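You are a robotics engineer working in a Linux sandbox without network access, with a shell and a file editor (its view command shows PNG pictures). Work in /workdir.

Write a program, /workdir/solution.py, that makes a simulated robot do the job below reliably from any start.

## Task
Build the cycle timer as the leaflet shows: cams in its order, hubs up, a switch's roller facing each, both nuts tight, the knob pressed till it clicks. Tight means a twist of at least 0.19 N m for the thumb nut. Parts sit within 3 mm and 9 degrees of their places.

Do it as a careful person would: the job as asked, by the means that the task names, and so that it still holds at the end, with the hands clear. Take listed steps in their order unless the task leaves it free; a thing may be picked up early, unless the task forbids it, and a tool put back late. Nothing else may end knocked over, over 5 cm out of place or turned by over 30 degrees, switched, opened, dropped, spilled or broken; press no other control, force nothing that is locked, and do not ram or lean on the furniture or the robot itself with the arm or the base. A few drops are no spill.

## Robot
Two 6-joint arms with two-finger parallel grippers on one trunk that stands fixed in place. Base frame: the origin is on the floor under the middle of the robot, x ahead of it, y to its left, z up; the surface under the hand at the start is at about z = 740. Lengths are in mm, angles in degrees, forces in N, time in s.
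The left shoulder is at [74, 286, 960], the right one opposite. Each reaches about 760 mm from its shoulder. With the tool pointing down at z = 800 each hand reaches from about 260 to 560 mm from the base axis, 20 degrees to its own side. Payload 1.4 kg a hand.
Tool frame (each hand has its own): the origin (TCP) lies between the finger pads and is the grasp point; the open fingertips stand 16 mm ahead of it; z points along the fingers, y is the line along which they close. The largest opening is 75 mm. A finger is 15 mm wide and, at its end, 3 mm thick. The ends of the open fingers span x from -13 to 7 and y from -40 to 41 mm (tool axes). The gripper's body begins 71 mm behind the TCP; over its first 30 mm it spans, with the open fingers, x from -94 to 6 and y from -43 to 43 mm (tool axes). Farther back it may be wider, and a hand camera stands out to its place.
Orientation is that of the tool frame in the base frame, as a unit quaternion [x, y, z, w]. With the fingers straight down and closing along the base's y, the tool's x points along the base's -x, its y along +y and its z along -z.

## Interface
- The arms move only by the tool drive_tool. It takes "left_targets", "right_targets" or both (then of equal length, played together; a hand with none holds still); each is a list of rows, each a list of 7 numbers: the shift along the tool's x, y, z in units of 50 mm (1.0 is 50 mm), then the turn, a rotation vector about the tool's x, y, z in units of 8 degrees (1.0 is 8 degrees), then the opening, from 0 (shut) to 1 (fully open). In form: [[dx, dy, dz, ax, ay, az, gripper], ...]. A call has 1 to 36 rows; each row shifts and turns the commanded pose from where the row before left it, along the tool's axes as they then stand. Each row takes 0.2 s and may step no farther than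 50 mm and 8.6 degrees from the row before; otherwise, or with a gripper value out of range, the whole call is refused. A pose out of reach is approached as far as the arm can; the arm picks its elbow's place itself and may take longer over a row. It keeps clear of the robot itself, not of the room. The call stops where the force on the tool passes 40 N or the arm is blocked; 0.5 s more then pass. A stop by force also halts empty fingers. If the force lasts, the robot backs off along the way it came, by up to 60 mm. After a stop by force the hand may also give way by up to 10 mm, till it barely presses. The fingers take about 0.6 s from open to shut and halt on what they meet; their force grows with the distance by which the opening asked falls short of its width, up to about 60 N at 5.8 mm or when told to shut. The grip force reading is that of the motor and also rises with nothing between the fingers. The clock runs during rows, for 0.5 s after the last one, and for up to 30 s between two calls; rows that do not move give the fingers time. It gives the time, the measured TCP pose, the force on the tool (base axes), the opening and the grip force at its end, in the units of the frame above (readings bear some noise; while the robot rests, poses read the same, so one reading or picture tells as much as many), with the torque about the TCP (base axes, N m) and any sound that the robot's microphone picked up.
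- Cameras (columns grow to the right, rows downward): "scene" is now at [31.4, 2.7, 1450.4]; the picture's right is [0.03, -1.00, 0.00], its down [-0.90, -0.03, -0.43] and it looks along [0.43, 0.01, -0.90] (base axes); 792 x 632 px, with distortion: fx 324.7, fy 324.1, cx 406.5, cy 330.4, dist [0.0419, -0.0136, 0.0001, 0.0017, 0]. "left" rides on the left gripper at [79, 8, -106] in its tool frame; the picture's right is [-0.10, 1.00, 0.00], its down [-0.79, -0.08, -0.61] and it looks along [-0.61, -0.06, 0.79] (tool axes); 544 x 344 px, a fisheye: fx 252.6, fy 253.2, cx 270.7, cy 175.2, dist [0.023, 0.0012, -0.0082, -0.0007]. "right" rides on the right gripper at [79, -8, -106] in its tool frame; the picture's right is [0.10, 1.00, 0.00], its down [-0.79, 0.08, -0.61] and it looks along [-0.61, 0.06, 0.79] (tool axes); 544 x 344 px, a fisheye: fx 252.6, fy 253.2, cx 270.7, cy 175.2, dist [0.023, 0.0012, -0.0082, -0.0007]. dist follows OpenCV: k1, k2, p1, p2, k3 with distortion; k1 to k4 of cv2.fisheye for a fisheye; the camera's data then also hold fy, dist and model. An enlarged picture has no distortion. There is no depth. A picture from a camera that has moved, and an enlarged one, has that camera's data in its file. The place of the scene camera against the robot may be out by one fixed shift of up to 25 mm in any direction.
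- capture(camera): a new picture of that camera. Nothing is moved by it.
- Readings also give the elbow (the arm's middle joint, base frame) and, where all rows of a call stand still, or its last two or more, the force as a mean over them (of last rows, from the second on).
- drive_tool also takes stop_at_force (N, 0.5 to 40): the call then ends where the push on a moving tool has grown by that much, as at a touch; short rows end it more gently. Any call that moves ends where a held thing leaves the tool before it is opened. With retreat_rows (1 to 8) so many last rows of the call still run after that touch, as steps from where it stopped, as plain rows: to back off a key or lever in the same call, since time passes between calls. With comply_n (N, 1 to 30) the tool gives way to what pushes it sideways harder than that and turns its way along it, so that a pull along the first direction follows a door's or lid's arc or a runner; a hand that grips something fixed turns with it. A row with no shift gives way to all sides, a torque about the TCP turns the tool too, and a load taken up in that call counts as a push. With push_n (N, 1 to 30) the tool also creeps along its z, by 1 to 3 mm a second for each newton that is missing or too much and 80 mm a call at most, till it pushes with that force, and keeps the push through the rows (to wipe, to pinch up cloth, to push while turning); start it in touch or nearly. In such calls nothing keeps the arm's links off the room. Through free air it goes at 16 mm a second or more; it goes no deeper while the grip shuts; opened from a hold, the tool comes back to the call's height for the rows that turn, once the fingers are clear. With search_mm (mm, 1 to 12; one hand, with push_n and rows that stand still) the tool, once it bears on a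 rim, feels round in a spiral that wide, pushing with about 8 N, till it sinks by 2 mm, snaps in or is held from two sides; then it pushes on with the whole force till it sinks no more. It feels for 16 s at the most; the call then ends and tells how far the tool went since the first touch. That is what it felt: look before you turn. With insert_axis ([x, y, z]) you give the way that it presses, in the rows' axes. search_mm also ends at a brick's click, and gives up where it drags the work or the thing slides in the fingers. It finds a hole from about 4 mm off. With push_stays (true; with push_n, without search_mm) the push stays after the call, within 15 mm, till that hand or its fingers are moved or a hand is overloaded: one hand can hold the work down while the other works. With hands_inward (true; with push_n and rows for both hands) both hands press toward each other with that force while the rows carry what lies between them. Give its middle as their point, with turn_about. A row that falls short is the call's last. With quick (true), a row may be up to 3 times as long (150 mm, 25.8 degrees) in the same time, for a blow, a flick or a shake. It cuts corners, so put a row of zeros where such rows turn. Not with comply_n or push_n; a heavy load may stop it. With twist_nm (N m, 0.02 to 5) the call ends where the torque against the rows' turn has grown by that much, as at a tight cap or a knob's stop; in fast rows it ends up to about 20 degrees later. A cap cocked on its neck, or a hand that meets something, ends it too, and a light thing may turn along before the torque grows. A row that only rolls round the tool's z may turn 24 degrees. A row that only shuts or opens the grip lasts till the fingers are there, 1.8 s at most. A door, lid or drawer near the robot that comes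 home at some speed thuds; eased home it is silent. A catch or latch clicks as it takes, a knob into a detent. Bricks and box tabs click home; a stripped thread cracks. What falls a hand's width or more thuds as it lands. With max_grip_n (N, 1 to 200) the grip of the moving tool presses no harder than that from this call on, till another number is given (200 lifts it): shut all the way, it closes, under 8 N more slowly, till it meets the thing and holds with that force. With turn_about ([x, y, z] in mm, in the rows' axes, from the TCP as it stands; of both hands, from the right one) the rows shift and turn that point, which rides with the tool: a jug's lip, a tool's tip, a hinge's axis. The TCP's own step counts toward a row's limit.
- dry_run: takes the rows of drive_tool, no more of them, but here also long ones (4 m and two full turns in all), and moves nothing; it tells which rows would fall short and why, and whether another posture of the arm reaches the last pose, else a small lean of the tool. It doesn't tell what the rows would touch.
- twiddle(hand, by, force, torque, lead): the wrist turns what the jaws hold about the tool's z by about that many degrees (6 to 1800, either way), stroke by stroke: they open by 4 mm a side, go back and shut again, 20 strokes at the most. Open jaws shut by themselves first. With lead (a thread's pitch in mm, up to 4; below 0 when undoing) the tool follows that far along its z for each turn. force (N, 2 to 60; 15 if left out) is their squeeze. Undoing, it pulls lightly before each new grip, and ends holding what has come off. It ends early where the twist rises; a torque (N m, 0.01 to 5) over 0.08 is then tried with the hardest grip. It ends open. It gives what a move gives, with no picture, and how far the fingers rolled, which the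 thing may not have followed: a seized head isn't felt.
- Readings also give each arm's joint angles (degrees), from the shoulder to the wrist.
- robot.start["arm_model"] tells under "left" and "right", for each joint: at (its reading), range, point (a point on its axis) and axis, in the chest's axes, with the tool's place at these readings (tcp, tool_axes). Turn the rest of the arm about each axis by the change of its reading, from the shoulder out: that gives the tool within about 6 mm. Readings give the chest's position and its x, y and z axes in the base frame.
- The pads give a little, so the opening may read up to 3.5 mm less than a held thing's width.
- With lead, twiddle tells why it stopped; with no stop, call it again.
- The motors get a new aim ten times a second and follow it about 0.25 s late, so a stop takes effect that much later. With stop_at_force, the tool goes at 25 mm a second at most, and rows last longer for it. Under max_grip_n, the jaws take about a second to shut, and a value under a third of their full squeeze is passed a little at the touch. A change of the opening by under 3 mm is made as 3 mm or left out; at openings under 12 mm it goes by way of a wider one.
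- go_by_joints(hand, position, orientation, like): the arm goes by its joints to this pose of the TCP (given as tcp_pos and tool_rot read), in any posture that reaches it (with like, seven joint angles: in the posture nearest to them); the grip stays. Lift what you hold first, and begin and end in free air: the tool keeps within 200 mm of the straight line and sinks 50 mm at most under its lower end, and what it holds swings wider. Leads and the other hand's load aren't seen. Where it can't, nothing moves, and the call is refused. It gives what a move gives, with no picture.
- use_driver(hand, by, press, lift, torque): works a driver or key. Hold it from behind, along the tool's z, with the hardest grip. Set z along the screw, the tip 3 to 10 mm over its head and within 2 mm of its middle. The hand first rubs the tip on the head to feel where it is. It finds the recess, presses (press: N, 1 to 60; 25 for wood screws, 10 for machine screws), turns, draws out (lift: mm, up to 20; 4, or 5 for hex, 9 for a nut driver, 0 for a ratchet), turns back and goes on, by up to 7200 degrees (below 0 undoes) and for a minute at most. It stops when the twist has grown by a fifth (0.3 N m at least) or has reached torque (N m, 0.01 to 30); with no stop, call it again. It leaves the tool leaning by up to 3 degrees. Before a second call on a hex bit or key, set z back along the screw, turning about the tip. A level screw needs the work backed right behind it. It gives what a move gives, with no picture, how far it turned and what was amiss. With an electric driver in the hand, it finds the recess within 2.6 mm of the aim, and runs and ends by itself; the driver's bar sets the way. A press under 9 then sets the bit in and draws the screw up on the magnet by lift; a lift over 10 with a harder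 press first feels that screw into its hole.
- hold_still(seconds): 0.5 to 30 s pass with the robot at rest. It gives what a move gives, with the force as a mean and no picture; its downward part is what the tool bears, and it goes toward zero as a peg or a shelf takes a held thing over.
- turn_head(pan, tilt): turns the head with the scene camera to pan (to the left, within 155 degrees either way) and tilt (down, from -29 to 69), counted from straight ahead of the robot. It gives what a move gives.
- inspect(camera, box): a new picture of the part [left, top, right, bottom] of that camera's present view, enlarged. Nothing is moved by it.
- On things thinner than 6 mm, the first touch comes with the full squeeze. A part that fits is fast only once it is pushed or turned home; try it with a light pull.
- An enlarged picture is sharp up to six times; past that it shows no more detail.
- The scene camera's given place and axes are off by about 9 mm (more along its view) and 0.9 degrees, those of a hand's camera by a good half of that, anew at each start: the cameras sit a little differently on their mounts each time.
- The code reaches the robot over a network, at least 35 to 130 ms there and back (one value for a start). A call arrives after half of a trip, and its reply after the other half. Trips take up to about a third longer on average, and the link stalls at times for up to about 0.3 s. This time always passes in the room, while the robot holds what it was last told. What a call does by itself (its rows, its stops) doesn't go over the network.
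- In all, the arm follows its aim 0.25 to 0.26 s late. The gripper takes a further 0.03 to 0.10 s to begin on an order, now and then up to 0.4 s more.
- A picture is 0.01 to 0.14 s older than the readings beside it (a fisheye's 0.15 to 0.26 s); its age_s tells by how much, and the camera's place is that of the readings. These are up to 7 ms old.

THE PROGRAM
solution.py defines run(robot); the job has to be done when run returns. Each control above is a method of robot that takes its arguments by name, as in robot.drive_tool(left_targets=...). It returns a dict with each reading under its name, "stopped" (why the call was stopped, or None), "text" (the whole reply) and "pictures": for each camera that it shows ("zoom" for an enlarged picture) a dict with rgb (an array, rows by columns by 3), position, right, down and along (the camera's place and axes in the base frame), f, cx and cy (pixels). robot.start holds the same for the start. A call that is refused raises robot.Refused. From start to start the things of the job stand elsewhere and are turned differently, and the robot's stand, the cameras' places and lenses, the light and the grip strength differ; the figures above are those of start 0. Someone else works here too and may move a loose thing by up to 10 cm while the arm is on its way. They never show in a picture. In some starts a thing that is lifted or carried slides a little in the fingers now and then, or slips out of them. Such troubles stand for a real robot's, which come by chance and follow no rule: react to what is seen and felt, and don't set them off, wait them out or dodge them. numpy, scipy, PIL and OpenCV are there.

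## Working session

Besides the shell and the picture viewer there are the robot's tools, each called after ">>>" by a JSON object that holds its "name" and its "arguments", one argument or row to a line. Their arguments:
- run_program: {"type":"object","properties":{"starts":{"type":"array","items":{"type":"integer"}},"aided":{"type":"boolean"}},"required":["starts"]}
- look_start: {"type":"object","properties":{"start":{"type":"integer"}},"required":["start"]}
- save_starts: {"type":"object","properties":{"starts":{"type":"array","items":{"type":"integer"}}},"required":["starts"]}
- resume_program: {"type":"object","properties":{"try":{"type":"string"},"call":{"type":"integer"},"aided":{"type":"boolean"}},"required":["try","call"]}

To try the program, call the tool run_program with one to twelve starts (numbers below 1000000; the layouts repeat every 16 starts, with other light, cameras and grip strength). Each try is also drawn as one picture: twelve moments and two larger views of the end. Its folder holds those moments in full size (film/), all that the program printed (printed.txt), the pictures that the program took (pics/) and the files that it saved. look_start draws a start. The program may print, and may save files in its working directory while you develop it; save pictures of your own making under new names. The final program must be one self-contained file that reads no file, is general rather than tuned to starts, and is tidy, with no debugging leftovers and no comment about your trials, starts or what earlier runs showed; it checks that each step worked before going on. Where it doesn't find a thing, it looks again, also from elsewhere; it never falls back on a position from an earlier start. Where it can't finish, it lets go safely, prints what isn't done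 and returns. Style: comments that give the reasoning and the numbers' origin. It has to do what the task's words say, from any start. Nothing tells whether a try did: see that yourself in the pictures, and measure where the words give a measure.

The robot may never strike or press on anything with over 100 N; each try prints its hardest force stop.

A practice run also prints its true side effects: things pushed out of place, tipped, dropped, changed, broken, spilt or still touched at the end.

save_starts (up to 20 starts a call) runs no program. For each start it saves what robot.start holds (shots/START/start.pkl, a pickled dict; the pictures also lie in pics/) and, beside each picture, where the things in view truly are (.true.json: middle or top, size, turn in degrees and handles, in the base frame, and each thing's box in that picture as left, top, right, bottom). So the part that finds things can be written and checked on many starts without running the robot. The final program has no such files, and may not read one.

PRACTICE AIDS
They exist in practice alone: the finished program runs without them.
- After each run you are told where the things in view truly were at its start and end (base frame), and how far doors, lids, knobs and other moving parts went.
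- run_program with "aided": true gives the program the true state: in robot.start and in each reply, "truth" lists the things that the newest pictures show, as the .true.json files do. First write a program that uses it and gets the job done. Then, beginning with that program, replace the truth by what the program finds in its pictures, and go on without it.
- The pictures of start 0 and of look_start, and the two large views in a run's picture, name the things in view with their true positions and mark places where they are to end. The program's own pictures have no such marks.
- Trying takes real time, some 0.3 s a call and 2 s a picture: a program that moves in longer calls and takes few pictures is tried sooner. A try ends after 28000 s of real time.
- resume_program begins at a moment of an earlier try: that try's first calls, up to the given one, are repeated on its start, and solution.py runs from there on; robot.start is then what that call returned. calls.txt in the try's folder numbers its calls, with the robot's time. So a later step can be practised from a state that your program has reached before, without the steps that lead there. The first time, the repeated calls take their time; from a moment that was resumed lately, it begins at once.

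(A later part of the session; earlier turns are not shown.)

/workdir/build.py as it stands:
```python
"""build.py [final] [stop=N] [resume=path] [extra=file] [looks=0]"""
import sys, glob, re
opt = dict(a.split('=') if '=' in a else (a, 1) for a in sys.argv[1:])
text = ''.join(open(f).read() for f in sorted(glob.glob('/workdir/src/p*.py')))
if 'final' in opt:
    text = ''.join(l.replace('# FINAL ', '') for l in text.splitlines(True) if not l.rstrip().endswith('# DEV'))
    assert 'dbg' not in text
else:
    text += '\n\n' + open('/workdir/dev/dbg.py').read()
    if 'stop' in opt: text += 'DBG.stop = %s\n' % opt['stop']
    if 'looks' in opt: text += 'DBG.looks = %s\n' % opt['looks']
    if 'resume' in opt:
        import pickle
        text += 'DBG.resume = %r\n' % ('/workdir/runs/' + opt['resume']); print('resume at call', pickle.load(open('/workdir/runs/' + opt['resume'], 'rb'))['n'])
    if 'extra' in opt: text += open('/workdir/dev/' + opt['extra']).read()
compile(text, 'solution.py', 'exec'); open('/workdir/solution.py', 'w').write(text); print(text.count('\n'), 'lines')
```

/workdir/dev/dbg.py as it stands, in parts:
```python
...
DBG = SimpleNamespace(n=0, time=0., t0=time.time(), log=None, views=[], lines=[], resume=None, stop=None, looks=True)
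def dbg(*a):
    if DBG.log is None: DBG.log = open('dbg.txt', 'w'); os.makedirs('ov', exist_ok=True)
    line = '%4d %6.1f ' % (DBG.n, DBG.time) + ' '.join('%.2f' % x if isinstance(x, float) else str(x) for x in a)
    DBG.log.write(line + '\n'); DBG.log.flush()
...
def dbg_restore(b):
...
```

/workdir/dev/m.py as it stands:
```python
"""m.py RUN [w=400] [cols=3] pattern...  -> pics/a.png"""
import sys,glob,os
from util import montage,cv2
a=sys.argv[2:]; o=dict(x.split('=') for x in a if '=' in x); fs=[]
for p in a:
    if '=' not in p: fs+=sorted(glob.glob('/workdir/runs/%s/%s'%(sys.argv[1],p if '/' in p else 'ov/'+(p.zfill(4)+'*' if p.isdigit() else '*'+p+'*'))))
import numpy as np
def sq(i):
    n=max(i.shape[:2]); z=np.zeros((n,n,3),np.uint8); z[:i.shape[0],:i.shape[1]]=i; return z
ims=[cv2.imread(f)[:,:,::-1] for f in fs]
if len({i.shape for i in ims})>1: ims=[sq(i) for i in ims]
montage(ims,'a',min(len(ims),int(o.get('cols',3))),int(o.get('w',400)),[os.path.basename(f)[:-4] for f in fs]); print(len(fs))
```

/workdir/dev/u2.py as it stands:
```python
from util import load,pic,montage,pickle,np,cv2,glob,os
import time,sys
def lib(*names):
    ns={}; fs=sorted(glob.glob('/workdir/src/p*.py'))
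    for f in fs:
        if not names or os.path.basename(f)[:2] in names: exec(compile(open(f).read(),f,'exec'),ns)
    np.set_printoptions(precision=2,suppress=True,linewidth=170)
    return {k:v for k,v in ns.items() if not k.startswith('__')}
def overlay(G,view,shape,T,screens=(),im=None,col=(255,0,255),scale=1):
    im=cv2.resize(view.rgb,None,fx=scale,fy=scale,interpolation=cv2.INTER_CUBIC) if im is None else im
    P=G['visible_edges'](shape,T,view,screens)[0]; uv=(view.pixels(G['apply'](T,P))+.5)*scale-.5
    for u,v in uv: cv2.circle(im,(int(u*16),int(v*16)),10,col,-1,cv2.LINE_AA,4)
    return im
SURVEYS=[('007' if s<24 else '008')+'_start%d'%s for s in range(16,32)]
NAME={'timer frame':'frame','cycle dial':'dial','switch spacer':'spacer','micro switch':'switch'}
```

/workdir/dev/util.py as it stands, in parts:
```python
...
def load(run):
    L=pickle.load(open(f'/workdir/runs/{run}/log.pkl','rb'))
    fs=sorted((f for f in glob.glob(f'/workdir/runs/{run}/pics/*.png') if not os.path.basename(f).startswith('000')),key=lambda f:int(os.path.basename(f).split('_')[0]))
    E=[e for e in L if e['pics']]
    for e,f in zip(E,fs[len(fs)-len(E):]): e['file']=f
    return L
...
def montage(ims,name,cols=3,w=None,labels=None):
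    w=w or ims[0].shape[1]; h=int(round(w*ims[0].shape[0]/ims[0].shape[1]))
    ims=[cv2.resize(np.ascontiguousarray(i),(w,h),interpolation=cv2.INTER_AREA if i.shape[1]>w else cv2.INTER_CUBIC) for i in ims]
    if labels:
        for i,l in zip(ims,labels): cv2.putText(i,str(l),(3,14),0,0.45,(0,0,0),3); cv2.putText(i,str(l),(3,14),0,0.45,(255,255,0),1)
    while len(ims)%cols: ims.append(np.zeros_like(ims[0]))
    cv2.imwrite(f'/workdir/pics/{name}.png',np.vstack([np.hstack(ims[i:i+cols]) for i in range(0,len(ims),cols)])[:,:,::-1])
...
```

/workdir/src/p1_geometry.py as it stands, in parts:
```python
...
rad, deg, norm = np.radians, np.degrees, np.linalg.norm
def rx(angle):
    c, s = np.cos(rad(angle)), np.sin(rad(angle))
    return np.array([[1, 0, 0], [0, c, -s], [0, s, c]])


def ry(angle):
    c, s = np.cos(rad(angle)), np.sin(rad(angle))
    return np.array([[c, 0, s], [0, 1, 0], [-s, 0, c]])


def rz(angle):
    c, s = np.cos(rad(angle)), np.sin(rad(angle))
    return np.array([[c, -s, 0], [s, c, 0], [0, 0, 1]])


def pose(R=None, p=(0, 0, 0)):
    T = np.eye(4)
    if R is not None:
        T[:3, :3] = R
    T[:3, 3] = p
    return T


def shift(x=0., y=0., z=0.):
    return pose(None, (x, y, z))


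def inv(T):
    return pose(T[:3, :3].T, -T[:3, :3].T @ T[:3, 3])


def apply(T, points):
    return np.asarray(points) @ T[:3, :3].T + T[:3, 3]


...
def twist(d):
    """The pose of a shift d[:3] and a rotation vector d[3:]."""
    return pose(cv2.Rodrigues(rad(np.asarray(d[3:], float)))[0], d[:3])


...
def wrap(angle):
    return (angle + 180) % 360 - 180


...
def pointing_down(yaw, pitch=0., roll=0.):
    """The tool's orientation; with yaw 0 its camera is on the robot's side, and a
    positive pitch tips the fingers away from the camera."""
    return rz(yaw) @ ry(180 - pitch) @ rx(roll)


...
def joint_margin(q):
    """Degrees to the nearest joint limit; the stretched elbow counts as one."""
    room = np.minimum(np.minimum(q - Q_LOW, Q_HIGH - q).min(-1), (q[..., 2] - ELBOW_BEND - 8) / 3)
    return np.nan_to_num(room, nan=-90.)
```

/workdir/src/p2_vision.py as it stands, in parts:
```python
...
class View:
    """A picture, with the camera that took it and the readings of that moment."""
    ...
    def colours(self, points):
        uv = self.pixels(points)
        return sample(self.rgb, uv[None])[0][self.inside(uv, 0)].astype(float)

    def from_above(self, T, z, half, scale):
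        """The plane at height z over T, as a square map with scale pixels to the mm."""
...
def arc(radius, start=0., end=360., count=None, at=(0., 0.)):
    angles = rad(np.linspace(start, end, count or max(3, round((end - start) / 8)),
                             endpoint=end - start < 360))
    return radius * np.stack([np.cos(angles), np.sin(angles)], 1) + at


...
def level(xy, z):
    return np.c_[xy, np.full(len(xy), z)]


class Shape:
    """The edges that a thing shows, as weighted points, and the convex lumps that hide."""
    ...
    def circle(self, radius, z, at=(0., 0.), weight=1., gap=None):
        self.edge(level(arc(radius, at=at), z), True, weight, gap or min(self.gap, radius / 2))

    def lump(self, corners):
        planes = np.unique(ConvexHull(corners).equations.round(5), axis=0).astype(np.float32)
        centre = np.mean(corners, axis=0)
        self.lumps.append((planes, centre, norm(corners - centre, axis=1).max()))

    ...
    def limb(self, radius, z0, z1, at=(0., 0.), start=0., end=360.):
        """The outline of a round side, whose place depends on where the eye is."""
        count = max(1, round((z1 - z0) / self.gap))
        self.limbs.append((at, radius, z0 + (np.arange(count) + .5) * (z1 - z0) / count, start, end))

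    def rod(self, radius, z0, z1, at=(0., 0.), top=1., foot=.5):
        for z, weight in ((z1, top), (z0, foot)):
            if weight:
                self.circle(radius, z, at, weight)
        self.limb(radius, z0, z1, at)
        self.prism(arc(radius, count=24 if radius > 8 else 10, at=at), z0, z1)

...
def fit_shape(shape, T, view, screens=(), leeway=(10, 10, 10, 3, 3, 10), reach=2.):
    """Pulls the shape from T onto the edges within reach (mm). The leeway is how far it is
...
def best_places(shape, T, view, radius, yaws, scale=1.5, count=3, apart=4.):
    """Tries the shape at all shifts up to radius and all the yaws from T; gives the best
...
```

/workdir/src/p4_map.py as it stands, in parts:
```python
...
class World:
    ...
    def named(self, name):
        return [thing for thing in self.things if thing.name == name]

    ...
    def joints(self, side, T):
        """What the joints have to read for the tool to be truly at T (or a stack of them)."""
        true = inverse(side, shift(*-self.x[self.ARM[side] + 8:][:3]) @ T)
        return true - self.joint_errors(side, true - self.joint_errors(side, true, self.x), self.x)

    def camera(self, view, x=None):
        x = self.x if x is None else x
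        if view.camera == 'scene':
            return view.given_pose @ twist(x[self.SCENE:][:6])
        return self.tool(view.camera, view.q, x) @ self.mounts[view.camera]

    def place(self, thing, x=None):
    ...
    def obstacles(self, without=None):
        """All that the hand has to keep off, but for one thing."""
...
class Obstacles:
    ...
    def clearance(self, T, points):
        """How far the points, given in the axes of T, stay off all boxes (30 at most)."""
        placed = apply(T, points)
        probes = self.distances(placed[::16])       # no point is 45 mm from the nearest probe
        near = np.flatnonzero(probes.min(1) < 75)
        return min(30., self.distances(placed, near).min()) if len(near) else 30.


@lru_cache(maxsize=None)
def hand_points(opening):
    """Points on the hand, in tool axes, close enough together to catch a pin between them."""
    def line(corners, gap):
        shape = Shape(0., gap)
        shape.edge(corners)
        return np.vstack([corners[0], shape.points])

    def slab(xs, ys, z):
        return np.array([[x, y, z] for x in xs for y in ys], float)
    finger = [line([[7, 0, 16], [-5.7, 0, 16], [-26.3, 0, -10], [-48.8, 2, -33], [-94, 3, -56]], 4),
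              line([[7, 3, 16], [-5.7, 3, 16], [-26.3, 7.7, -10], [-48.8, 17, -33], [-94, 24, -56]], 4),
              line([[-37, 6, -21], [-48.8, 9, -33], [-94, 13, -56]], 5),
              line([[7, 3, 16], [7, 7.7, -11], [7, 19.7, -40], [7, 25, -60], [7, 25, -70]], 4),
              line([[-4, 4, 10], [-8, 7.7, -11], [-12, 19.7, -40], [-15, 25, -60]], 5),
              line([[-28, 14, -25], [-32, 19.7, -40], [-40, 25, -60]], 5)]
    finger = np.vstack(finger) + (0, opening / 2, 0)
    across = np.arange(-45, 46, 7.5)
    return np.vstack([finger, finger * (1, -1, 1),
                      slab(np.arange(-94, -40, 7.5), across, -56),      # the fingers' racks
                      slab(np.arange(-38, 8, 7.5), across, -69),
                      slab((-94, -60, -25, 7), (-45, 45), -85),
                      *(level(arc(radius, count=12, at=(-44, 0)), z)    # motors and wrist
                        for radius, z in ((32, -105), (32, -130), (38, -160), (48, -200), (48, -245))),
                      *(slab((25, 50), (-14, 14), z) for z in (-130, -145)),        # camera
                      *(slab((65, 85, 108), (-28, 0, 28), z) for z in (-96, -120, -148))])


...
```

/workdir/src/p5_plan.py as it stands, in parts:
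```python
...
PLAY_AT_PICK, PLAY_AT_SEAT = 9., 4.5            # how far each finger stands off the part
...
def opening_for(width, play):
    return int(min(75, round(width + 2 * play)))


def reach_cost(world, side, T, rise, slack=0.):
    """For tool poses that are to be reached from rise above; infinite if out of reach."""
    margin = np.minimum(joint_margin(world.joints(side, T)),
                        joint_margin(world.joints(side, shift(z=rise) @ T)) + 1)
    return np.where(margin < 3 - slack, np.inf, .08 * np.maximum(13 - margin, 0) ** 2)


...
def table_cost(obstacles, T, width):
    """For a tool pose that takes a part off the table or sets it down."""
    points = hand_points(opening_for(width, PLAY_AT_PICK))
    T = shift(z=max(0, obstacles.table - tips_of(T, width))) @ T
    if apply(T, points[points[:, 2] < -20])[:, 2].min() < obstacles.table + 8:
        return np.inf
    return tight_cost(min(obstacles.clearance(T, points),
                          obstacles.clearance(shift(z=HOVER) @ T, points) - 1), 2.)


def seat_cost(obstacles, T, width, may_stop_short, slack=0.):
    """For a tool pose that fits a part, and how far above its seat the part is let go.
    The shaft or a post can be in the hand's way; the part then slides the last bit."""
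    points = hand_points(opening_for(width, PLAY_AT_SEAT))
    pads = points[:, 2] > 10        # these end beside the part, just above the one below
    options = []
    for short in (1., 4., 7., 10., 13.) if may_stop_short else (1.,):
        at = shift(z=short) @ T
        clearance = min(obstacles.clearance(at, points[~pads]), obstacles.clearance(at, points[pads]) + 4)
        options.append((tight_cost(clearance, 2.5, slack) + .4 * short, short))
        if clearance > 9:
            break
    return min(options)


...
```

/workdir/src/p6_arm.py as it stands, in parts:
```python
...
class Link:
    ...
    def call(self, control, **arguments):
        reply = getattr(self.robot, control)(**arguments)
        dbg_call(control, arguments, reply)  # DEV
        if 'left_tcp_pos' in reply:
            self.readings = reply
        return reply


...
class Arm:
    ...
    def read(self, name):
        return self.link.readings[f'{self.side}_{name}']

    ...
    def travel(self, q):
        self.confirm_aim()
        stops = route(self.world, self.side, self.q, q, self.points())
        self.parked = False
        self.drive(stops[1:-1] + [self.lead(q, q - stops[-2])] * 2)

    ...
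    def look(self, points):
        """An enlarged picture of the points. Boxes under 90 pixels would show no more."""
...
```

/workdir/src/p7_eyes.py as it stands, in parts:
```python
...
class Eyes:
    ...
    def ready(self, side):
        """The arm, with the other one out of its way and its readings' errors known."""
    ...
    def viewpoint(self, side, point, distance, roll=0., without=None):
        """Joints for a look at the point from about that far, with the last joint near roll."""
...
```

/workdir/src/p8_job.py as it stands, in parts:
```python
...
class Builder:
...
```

View /workdir/pics/a.png

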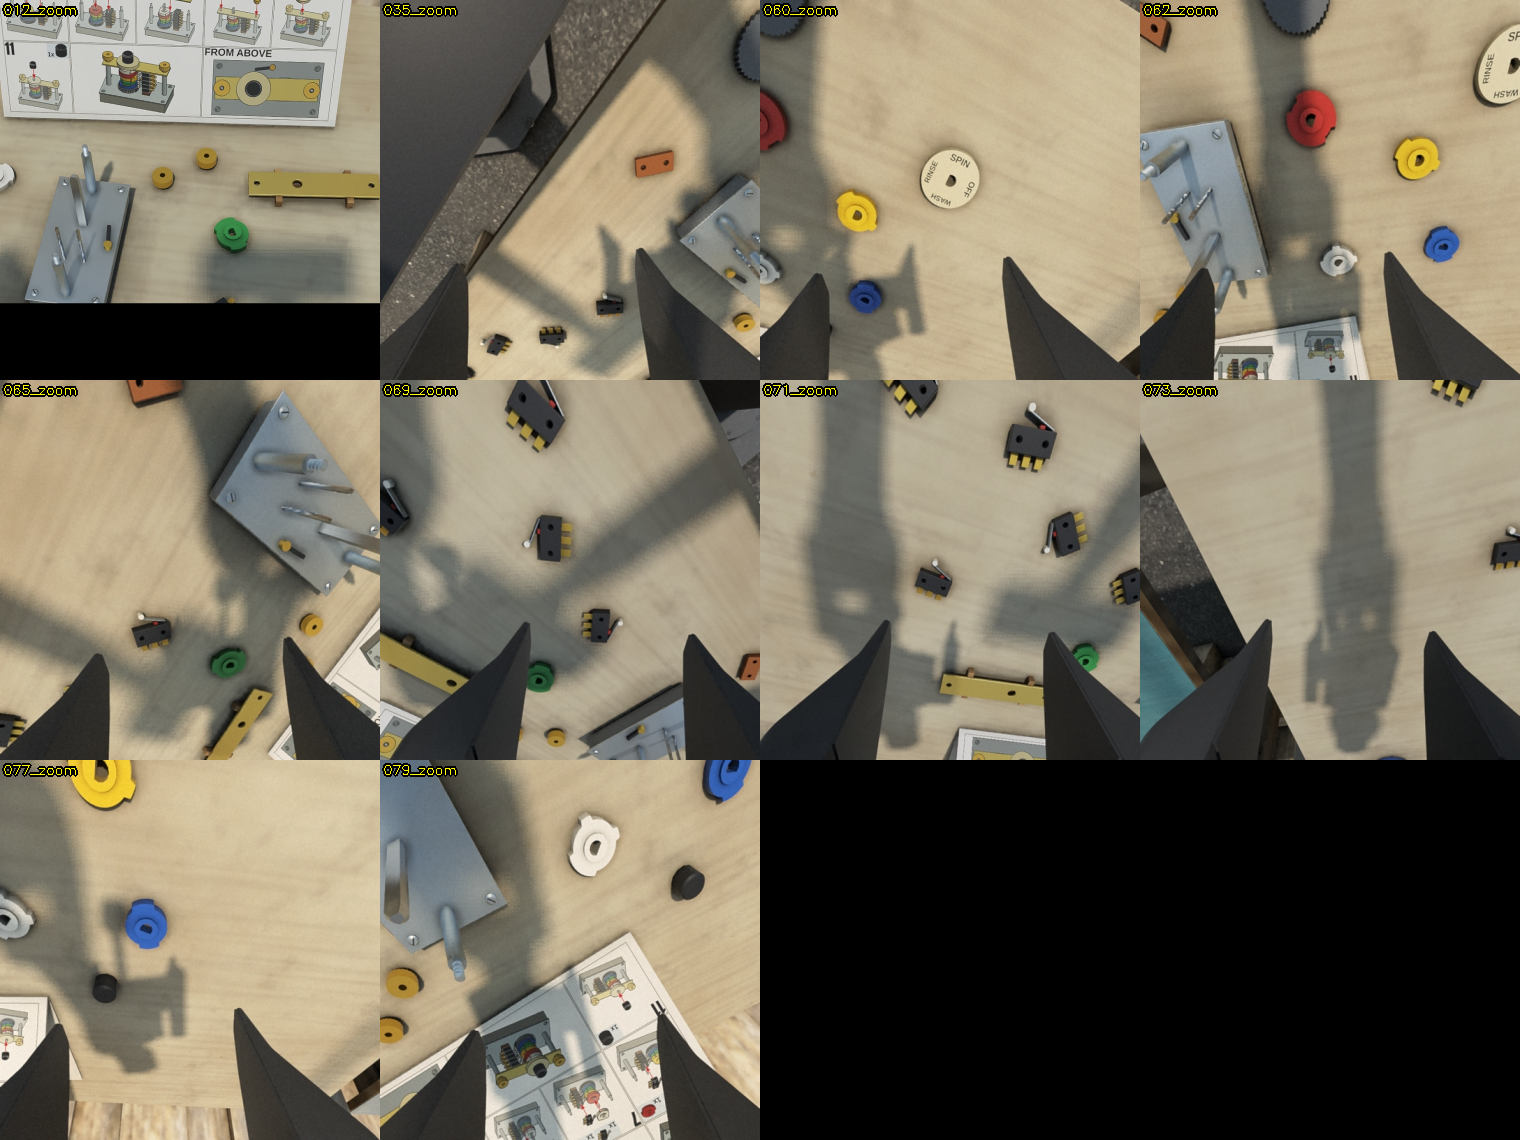

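```bash
cd /workdir && cat > dev/x1.py <<'E'
def shot(b, arm, name, pts):
    view = arm.look(pts); cv2.imwrite('ov/%04d_%s.png' % (DBG.n, name), view.rgb[:, :, ::-1])
    DBG.views.append(dict(n=DBG.n, name=name, cam=b.world.camera(view), camera=view.camera, q=view.q, width=view.width, lens=dict(view.lens))); return view
def build(self):
    dbg_restore(self); dbg('x'); w = self.world; arm = self.eyes.ready('left')
    p = np.array([605, 395, 750.]); arm.travel(self.eyes.viewpoint('left', p, 260)); v = shot(self, arm, 'find', p + level(arc(60), 0))
    im, ok = v.from_above(inv(w.camera(v)) @ shift(*p), 0, 55, 1.); g = cv2.GaussianBlur(np.where(ok, im.max(2), 255).astype(np.float32), (0, 0), 6)
    r, c = np.unravel_index(np.argmin(g), g.shape); p = p + (c - 55, r - 55, 0); dbg('knob', p)
    def around(name, p, size, obst):
        done = []
        for want in ((0, 10), (60, 35), (-60, 35), (0, 55), (120, 45), (-120, 45)):
            best = None
            for yaw, pitch, slant in product(range(-180, 180, 10), (-25, -10, 0, 15, 30), (10, 25, 38)):
                R = pointing_down(yaw, pitch); ray = R @ ry(-slant)[:, 2]; T = pose(R, p - 190 * ray - R @ w.mounts['left'][:3, 3]); q = w.joints('left', T)
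                if joint_margin(q) < 4 or T[2, 3] < 795: continue
                cost = abs(deg(np.arccos(-ray[2])) - want[1]) + .3 * abs(wrap(yaw - want[0]))
                if (best is None or cost < best[0]) and obst.clearance(T, hand_points(75)) > 20: best = cost, q
            if best and not any(abs(best[1] - d).max() < 8 for d in done):
                done.append(best[1]); arm.travel(best[1]); shot(self, arm, name, p + level(arc(size), 0))
    obst = w.obstacles()
    around('knob', p, 25, obst)
    around('nut', w.place(w.named('thumb nut')[1])[:3, 3] + (0, 0, 8), 25, obst)
    for at, yaw, pitch in (((330, 100, 930), 180 - 70, 0), ((330, 330, 880), 180 - 65, -10), ((350, 0, 1000), 180 - 110, 0), ((330, 330, 850), -120, 20)):
        q = w.joints('left', pose(pointing_down(yaw, pitch), at))
        if joint_margin(q) > 2:
            arm.travel(q); view = View(self.link.call('capture', camera='left')['pictures']['left'], 'left', arm.q, 75.)
            cv2.imwrite('ov/%04d_plat.png' % DBG.n, view.rgb[:, :, ::-1]); DBG.views.append(dict(n=DBG.n, name='plat', cam=w.camera(view), lens=dict(view.lens)))
        else: dbg('no', at, q)
Builder.build = build
E
python3 - <<'E'
p='/workdir/src/p5_plan.py'; s=open(p).read()
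s=s.replace("""    points = hand_points(opening_for(width, PLAY_AT_PICK))
    T =""","""    points = gripping_points(width, PLAY_AT_PICK)
    T =""")
s=s.replace("""    points = hand_points(opening_for(width, PLAY_AT_SEAT))
""","""    points = gripping_points(width, PLAY_AT_SEAT)
""")
s=s.replace('''def reach_cost(''','''def gripping_points(width, play):
    """The hand both shut on the part and opened from it."""
    return hand_points(opening_for(width, 0), opening_for(width, play))


def reach_cost(''')
open(p,'w').write(s)
p='/workdir/src/p4_map.py'; s=open(p).read()
s=s.replace("def hand_points(opening):","def hand_points(*openings):")
s=s.replace("""    finger = np.vstack(finger) + (0, opening / 2, 0)
""","""    finger = np.vstack([np.vstack(finger) + (0, opening / 2, 0) for opening in openings])
""")
open(p,'w').write(s)
E
python3 build.py resume=012_start1/ck00.pkl extra=x1.py; sed -n 69,73p runs/012_start1/calls.txt
```

```text
resume at call 71
2009 lines
69 134.5 s inspect
70 136.2 s drive_tool
71 136.3 s inspect
72 141.6 s drive_tool
73 145.1 s drive_tool
```

>>> {"name": "resume_program", "arguments": {
  "try": "012_start1",
  "call": 71
}}

```text
start 1: the program ran to its end; ended at 178 s after 23 calls; force stops 0; side effects: none; picture: runs/013_start1/film.png
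truly, at the start (base frame, mm): timer frame middle [456.0, 196.0, 799.0], turned -179.0 degrees; ratchet wheel middle [299.0, 306.0, 744.0], turned -43.0 degrees; switch spacer middle [302.0, 186.0, 744.0], turned -39.0 degrees; blue cam middle [530.0, 443.0, 745.0], turned -15.0 degrees; micro switch middle [465.0, -183.0, 745.0], turned -3.0 degrees; green cam middle [507.0, 31.0, 745.0], turned -60.0 degrees; micro switch middle [315.0, -242.0, 745.0], turned -28.0 degrees; yellow cam middle [429.0, 405.0, 745.0], turned -96.0 degrees; micro switch middle [322.0, -143.0, 745.0], turned 10.0 degrees; red cam middle [384.0, 308.0, 745.0], turned 65.0 degrees; micro switch middle [381.0, -77.0, 745.0], turned 134.0 degrees; white cam middle [539.0, 322.0, 745.0], turned 51.0 degrees; micro switch middle [401.0, 25.0, 745.0], turned -44.0 degrees; top plate middle [588.0, -55.0, 753.0], turned -82.0 degrees; cycle dial middle [363.0, 473.0, 744.0], turned -91.0 degrees; thumb nut middle [606.0, 77.0, 748.0], turned -70.0 degrees
truly, at the end (base frame, mm): timer frame middle [456.0, 196.0, 799.0], turned -179.0 degrees; ratchet wheel middle [299.0, 306.0, 744.0], turned -43.0 degrees; switch spacer middle [302.0, 186.0, 744.0], turned -39.0 degrees; blue cam middle [530.0, 443.0, 745.0], turned -15.0 degrees; micro switch middle [465.0, -183.0, 745.0], turned -3.0 degrees; green cam middle [507.0, 31.0, 745.0], turned -60.0 degrees; micro switch middle [315.0, -242.0, 745.0], turned -28.0 degrees; yellow cam middle [429.0, 405.0, 745.0], turned -96.0 degrees; micro switch middle [322.0, -143.0, 745.0], turned 10.0 degrees; red cam middle [384.0, 308.0, 745.0], turned 65.0 degrees; micro switch middle [381.0, -77.0, 745.0], turned 134.0 degrees; white cam middle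 [539.0, 322.0, 745.0], turned 51.0 degrees; micro switch middle [401.0, 25.0, 745.0], turned -44.0 degrees; top plate middle [588.0, -55.0, 753.0], turned -82.0 degrees; cycle dial middle [363.0, 473.0, 744.0], turned -91.0 degrees; thumb nut middle [606.0, 77.0, 748.0], turned -70.0 degrees
steps left 17 sim 178 real 250 cpu 2
```

```bash
cd /workdir && cut -c1-150 runs/013_start1/dbg.txt | grep -v route; python3 dev/m.py 013_start1 find knob nut plat cols=4 w=380
```

```text
  71    0.0 x
  74  145.6 knob [613. 412. 750.]
  92  170.6 no (330, 100, 930) [ -32.41    7.5   108.15   65.08    1.31 -144.89]
  94  177.5 no (350, 0, 1000) [ -40.76   30.56   61.11   89.      1.31 -113.25]
  94  177.5 no (330, 330, 850) [  8.27  12.81 120.52  60.22 -14.17 127.53]
  94  177.5 END steps left 17 real 250 cpu 2 
  94  177.5 state [ 0.42 -0.2  -0.03 -0.65 -1.31  2.9   0.24 -0.03 -0.53  0.94  0.13] [ 0.38  0.07  0.05 -0.87 -0.27  1.47 -0.4   0.1  -0.44 -0.95 -0.
11
```

View /workdir/pics/a.png

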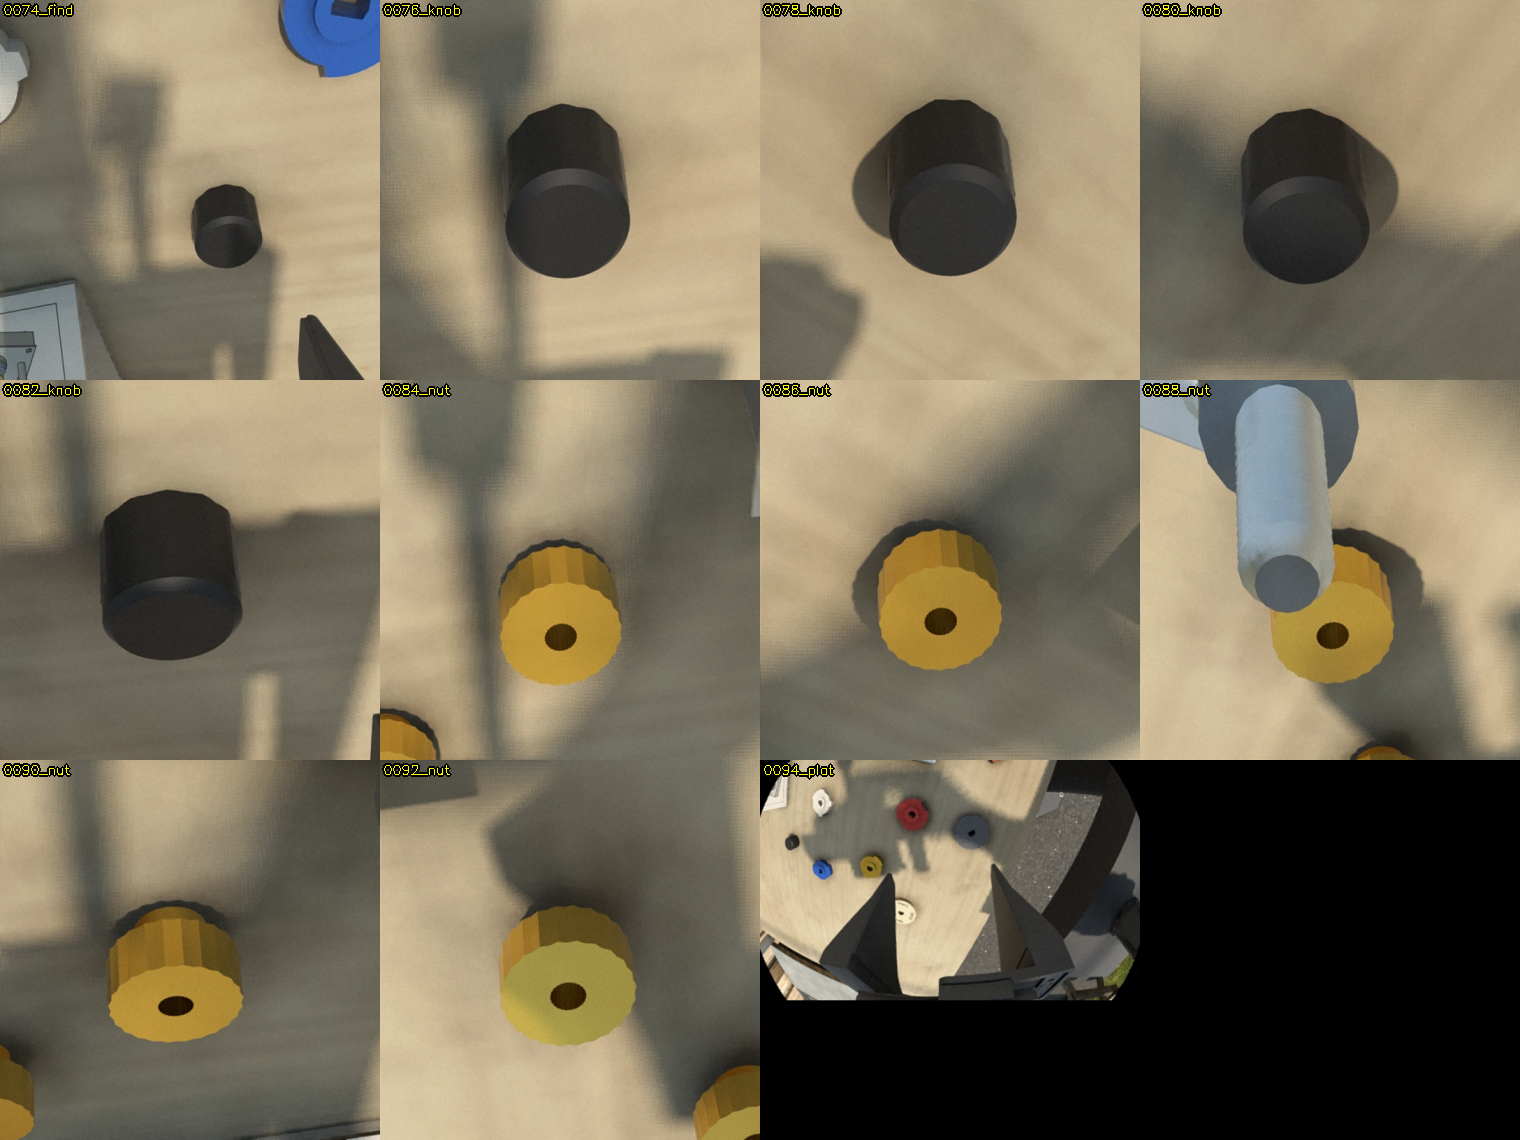

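```bash
cd /workdir/dev && cat > t23.py <<'E'
from u2 import *
from scipy.optimize import minimize
G=lib('p1','p2','p3','p4','p5'); globals().update(G)
V=pickle.load(open('/workdir/runs/013_start1/views.pkl','rb'))
def knob(p):
    s=Shape(p[1],.7); s.circle(p[0]-.15,0); s.limb(p[0],0,p[1]-p[3]); s.circle(p[0],p[1]-p[3]); s.circle(p[0]-p[2],p[1]); s.lump(np.vstack([level(arc(p[0],count=24),0),level(arc(p[0],count=24),p[1]-p[3]),level(arc(p[0]-p[2],count=24),p[1])])); return s
def nut(p):
    s=Shape(p[1],.7); s.rod(p[0],p[2],p[1],foot=1); s.circle(p[3],p[1],gap=.4); s.rod(p[4],0,p[2],top=0,foot=1); return s
ims=[]
for name,make,p0,at in (('knob',knob,[11,19,1.3,1.5],[613,412]),('nut',nut,[12.3,17,6,3,7],[567,123])):
    items=[]
    for e in V:
        if e['name']==name and e['n']!=88:
            v=View(e['lens'],'left'); T=inv(e['cam'])@shift(*at,740); s=make(p0)
            T=best_places(s,T,v,15,[0.],2)[0][1]; items.append([v,fit_shape(s,T,v,(),(3,3,.7,.3,.3,1),3.).T,e['cam']])
    def fits(p):
        s=make(p); out=[]
        for v,T,c in items:
            W=c@T; out.append(fit_shape(s,inv(c)@shift(*W[:2,3],740),v,(),(2,2,.7,.3,.3,1),1.5))
        return out
    def cost(p): return -np.mean([f.score-.01*((c@f.T)[2,3]-740)**2 for f,(v,T,c) in zip(fits(p),items)])
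    r=minimize(cost,p0,method='Nelder-Mead',options=dict(maxfev=160,initial_simplex=np.vstack([p0,p0+.7*np.eye(len(p0))])))
    F=fits(r.x); print(name,r.x,r.fun,[(c@f.T)[:3,3] for f,(v,T,c) in zip(F,items)])
    ims+=[overlay(G,v,make(r.x),f.T)[100:460,90:450] for f,(v,T,c) in zip(F,items)]
montage(ims,'a',4,360)
E
OMP_NUM_THREADS=1 python3 t23.py
```

```text
knob [10.98 19.42  1.29  1.51] -0.30073680038768713 [array([608.52, 413.01, 739.95]), array([609.57, 408.01, 740.3 ]), array([607.21, 411.71, 739.88]), array([606.54, 409.84, 739.97])]
nut [12.35 16.56  6.65  3.24  6.28] -0.7443203276810966 [array([570.72, 123.92, 740.15]), array([569.87, 122.35, 740.05]), array([569.4 , 122.85, 739.98]), array([570.64, 127.51, 740.02])]
```

View /workdir/pics/a.png

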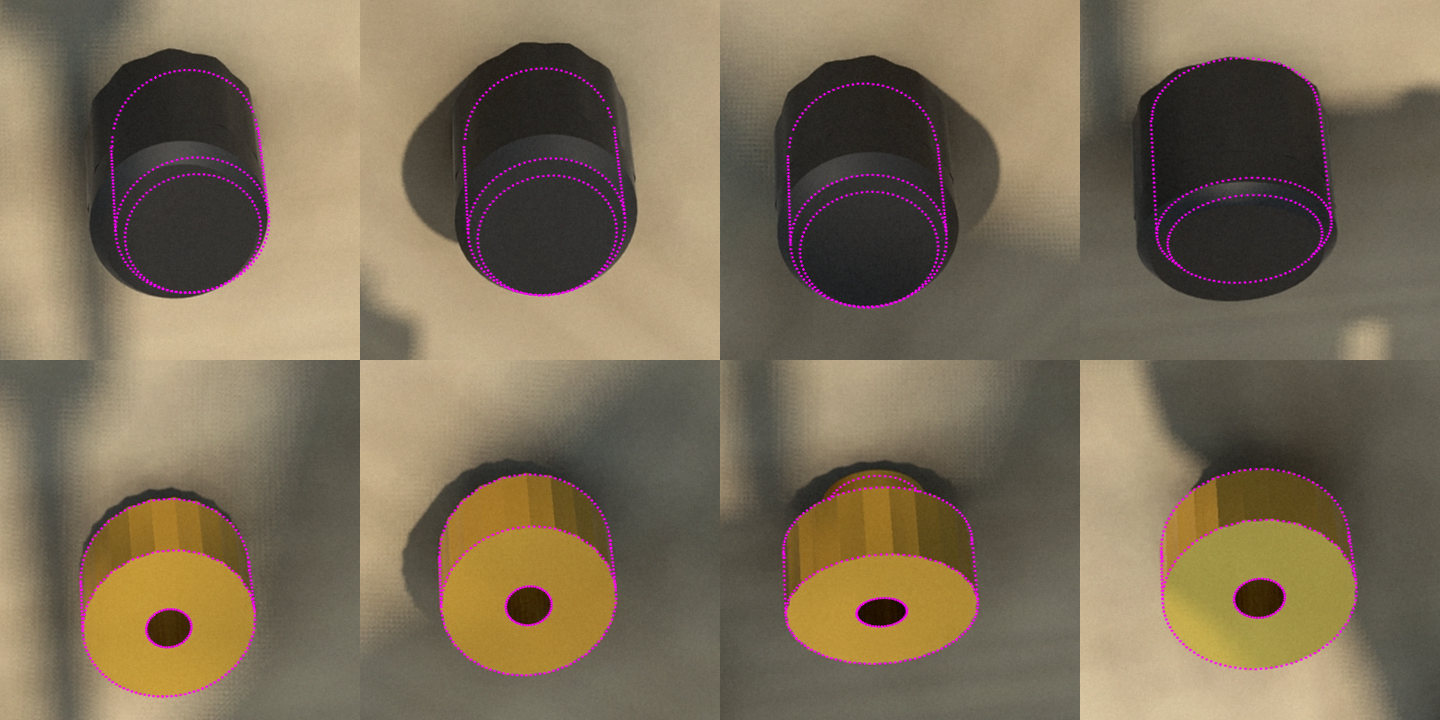

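```bash
cd /workdir/dev && sed -i 's/\[11,19,1.3,1.5\]/[12.8,22,1.5,2.]/; s/\[12.3,17,6,3,7\]/[12.35,16.8,6.7,3.24,7.2]/' t23.py && OMP_NUM_THREADS=1 python3 t23.py
```

```text
knob [12.66 20.39  1.8   2.04] -0.7115051068073868 [array([607.22, 411.16, 739.94]), array([608.35, 406.67, 739.94]), array([606.12, 413.12, 739.46]), array([607.63, 408.87, 740.34])]
nut [12.32 16.9   6.99  3.24  6.9 ] -0.7617973161029663 [array([570.49, 123.92, 740.07]), array([569.69, 122.2 , 739.98]), array([568.81, 122.83, 740.01]), array([570.64, 127.77, 739.98])]
```

View /workdir/pics/a.png

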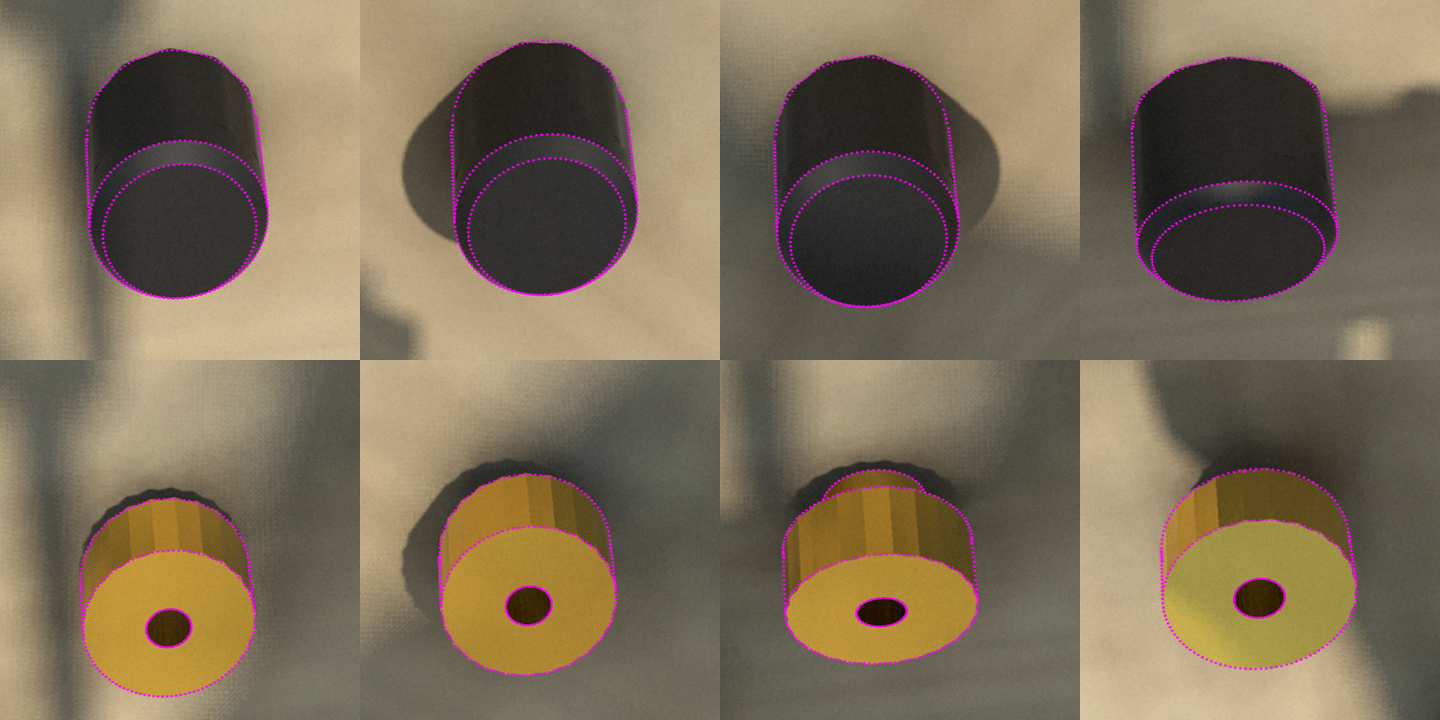

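View /workdir/runs/013_start1/ov/0094_plat.png

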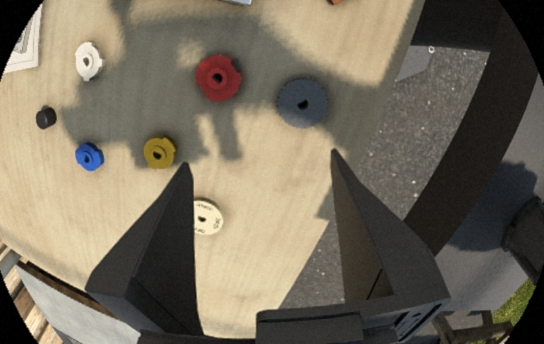

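```bash
cd /workdir/dev && cat > t24.py <<'E'
from u2 import *
G=lib('p1','p2','p3','p4','p5'); globals().update(G)
V=pickle.load(open('/workdir/runs/013_start1/views.pkl','rb')); e=V[-1]; v=View(e['lens'],'left'); print(e['cam'][:3,3])
st=pickle.load(open('/workdir/runs/012_start1/ck01.pkl','rb')); import json
p=json.load(open('/workdir/runs/012_start1/pics/006_scene.json')); p['rgb']=cv2.imread('/workdir/runs/012_start1/pics/006_scene.png')[:,:,::-1]; s=View(p,'scene'); sc=s.given_pose@twist(st['w']['x'][22:28])
def prof(v,cam,x,z,ys):
    c=v.colours(apply(inv(cam),[[x,y,z] for y in ys])); return c.mean() if len(c) else np.nan
for z in (860,880,893,905):
    xs=np.arange(120,200.); a=np.array([prof(s,sc,x,z,range(-100,300,10)) for x in xs]); k=np.argmax(np.diff(a)); 
    xs2=np.arange(90,260.); b=np.array([prof(v,e['cam'],x,z,range(330,400,5)) for x in xs2]); d=np.diff(b)
    print(z,'scene edge x',xs[k]+.5,'hand: top edge',xs2[np.nanargmin(d[:100])]+.5,'bottom edge',xs2[np.nanargmax(d)]+.5)
b=[(z,round(prof(v,e['cam'],160,z,range(330,400,5)))) for z in range(800,930,5)]; print(b)
E
OMP_NUM_THREADS=1 python3 t24.py
```

```text
[343.02 269.54 985.52]
860 scene edge x 162.5 hand: top edge 168.5 bottom edge 226.5
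880 scene edge x 198.5 hand: top edge 156.5 bottom edge 232.5
893 scene edge x 195.5 hand: top edge 157.5 bottom edge 163.5
905 scene edge x 192.5 hand: top edge 179.5 bottom edge 185.5
[(800, 35), (805, 34), (810, 36), (815, 36), (820, 36), (825, 36), (830, 37), (835, 38), (840, 38), (845, 39), (850, 39), (855, 59), (860, 62), (865, 65), (870, 66), (875, 70), (880, 74), (885, 81), (890, 83), (895, 79), (900, 79), (905, 75), (910, 85), (915, 89), (920, 80), (925, 76)]
```

```bash
cd /workdir/dev && cat > t25.py <<'E'
from u2 import *
G=lib('p1','p2','p3','p4','p5'); globals().update(G)
import json
ims=[]
for s in (0,1,11,14):
    f=glob.glob('/workdir/shots/%d/pics/*scene.json'%s); f=[x for x in f if 'true' not in x][0]
    p=json.load(open(f)); p['rgb']=cv2.imread(f[:-4]+'png')[:,:,::-1].copy(); v=View(p,'scene')
    im,ok=v.from_above(inv(v.given_pose)@pose(rz(-90)@rx(180),(100,0,856)),0,650,.6); im=(255*(im/255.)**.6).astype(np.uint8)[250:560]
    for y in (-500,-400,400,500): cv2.line(im,(int(390-y*.6),0),(int(390-y*.6),20),(255,0,0))
    cv2.line(im,(0,int(140-63*.6)),(30,int(140-63*.6)),(255,0,0)); cv2.line(im,(380,int(140-63*.6)),(400,int(140-63*.6)),(255,0,0)); ims.append(im)
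montage(ims,'a',2,780)
E
OMP_NUM_THREADS=1 python3 t25.py
```

```text
(no output)
```

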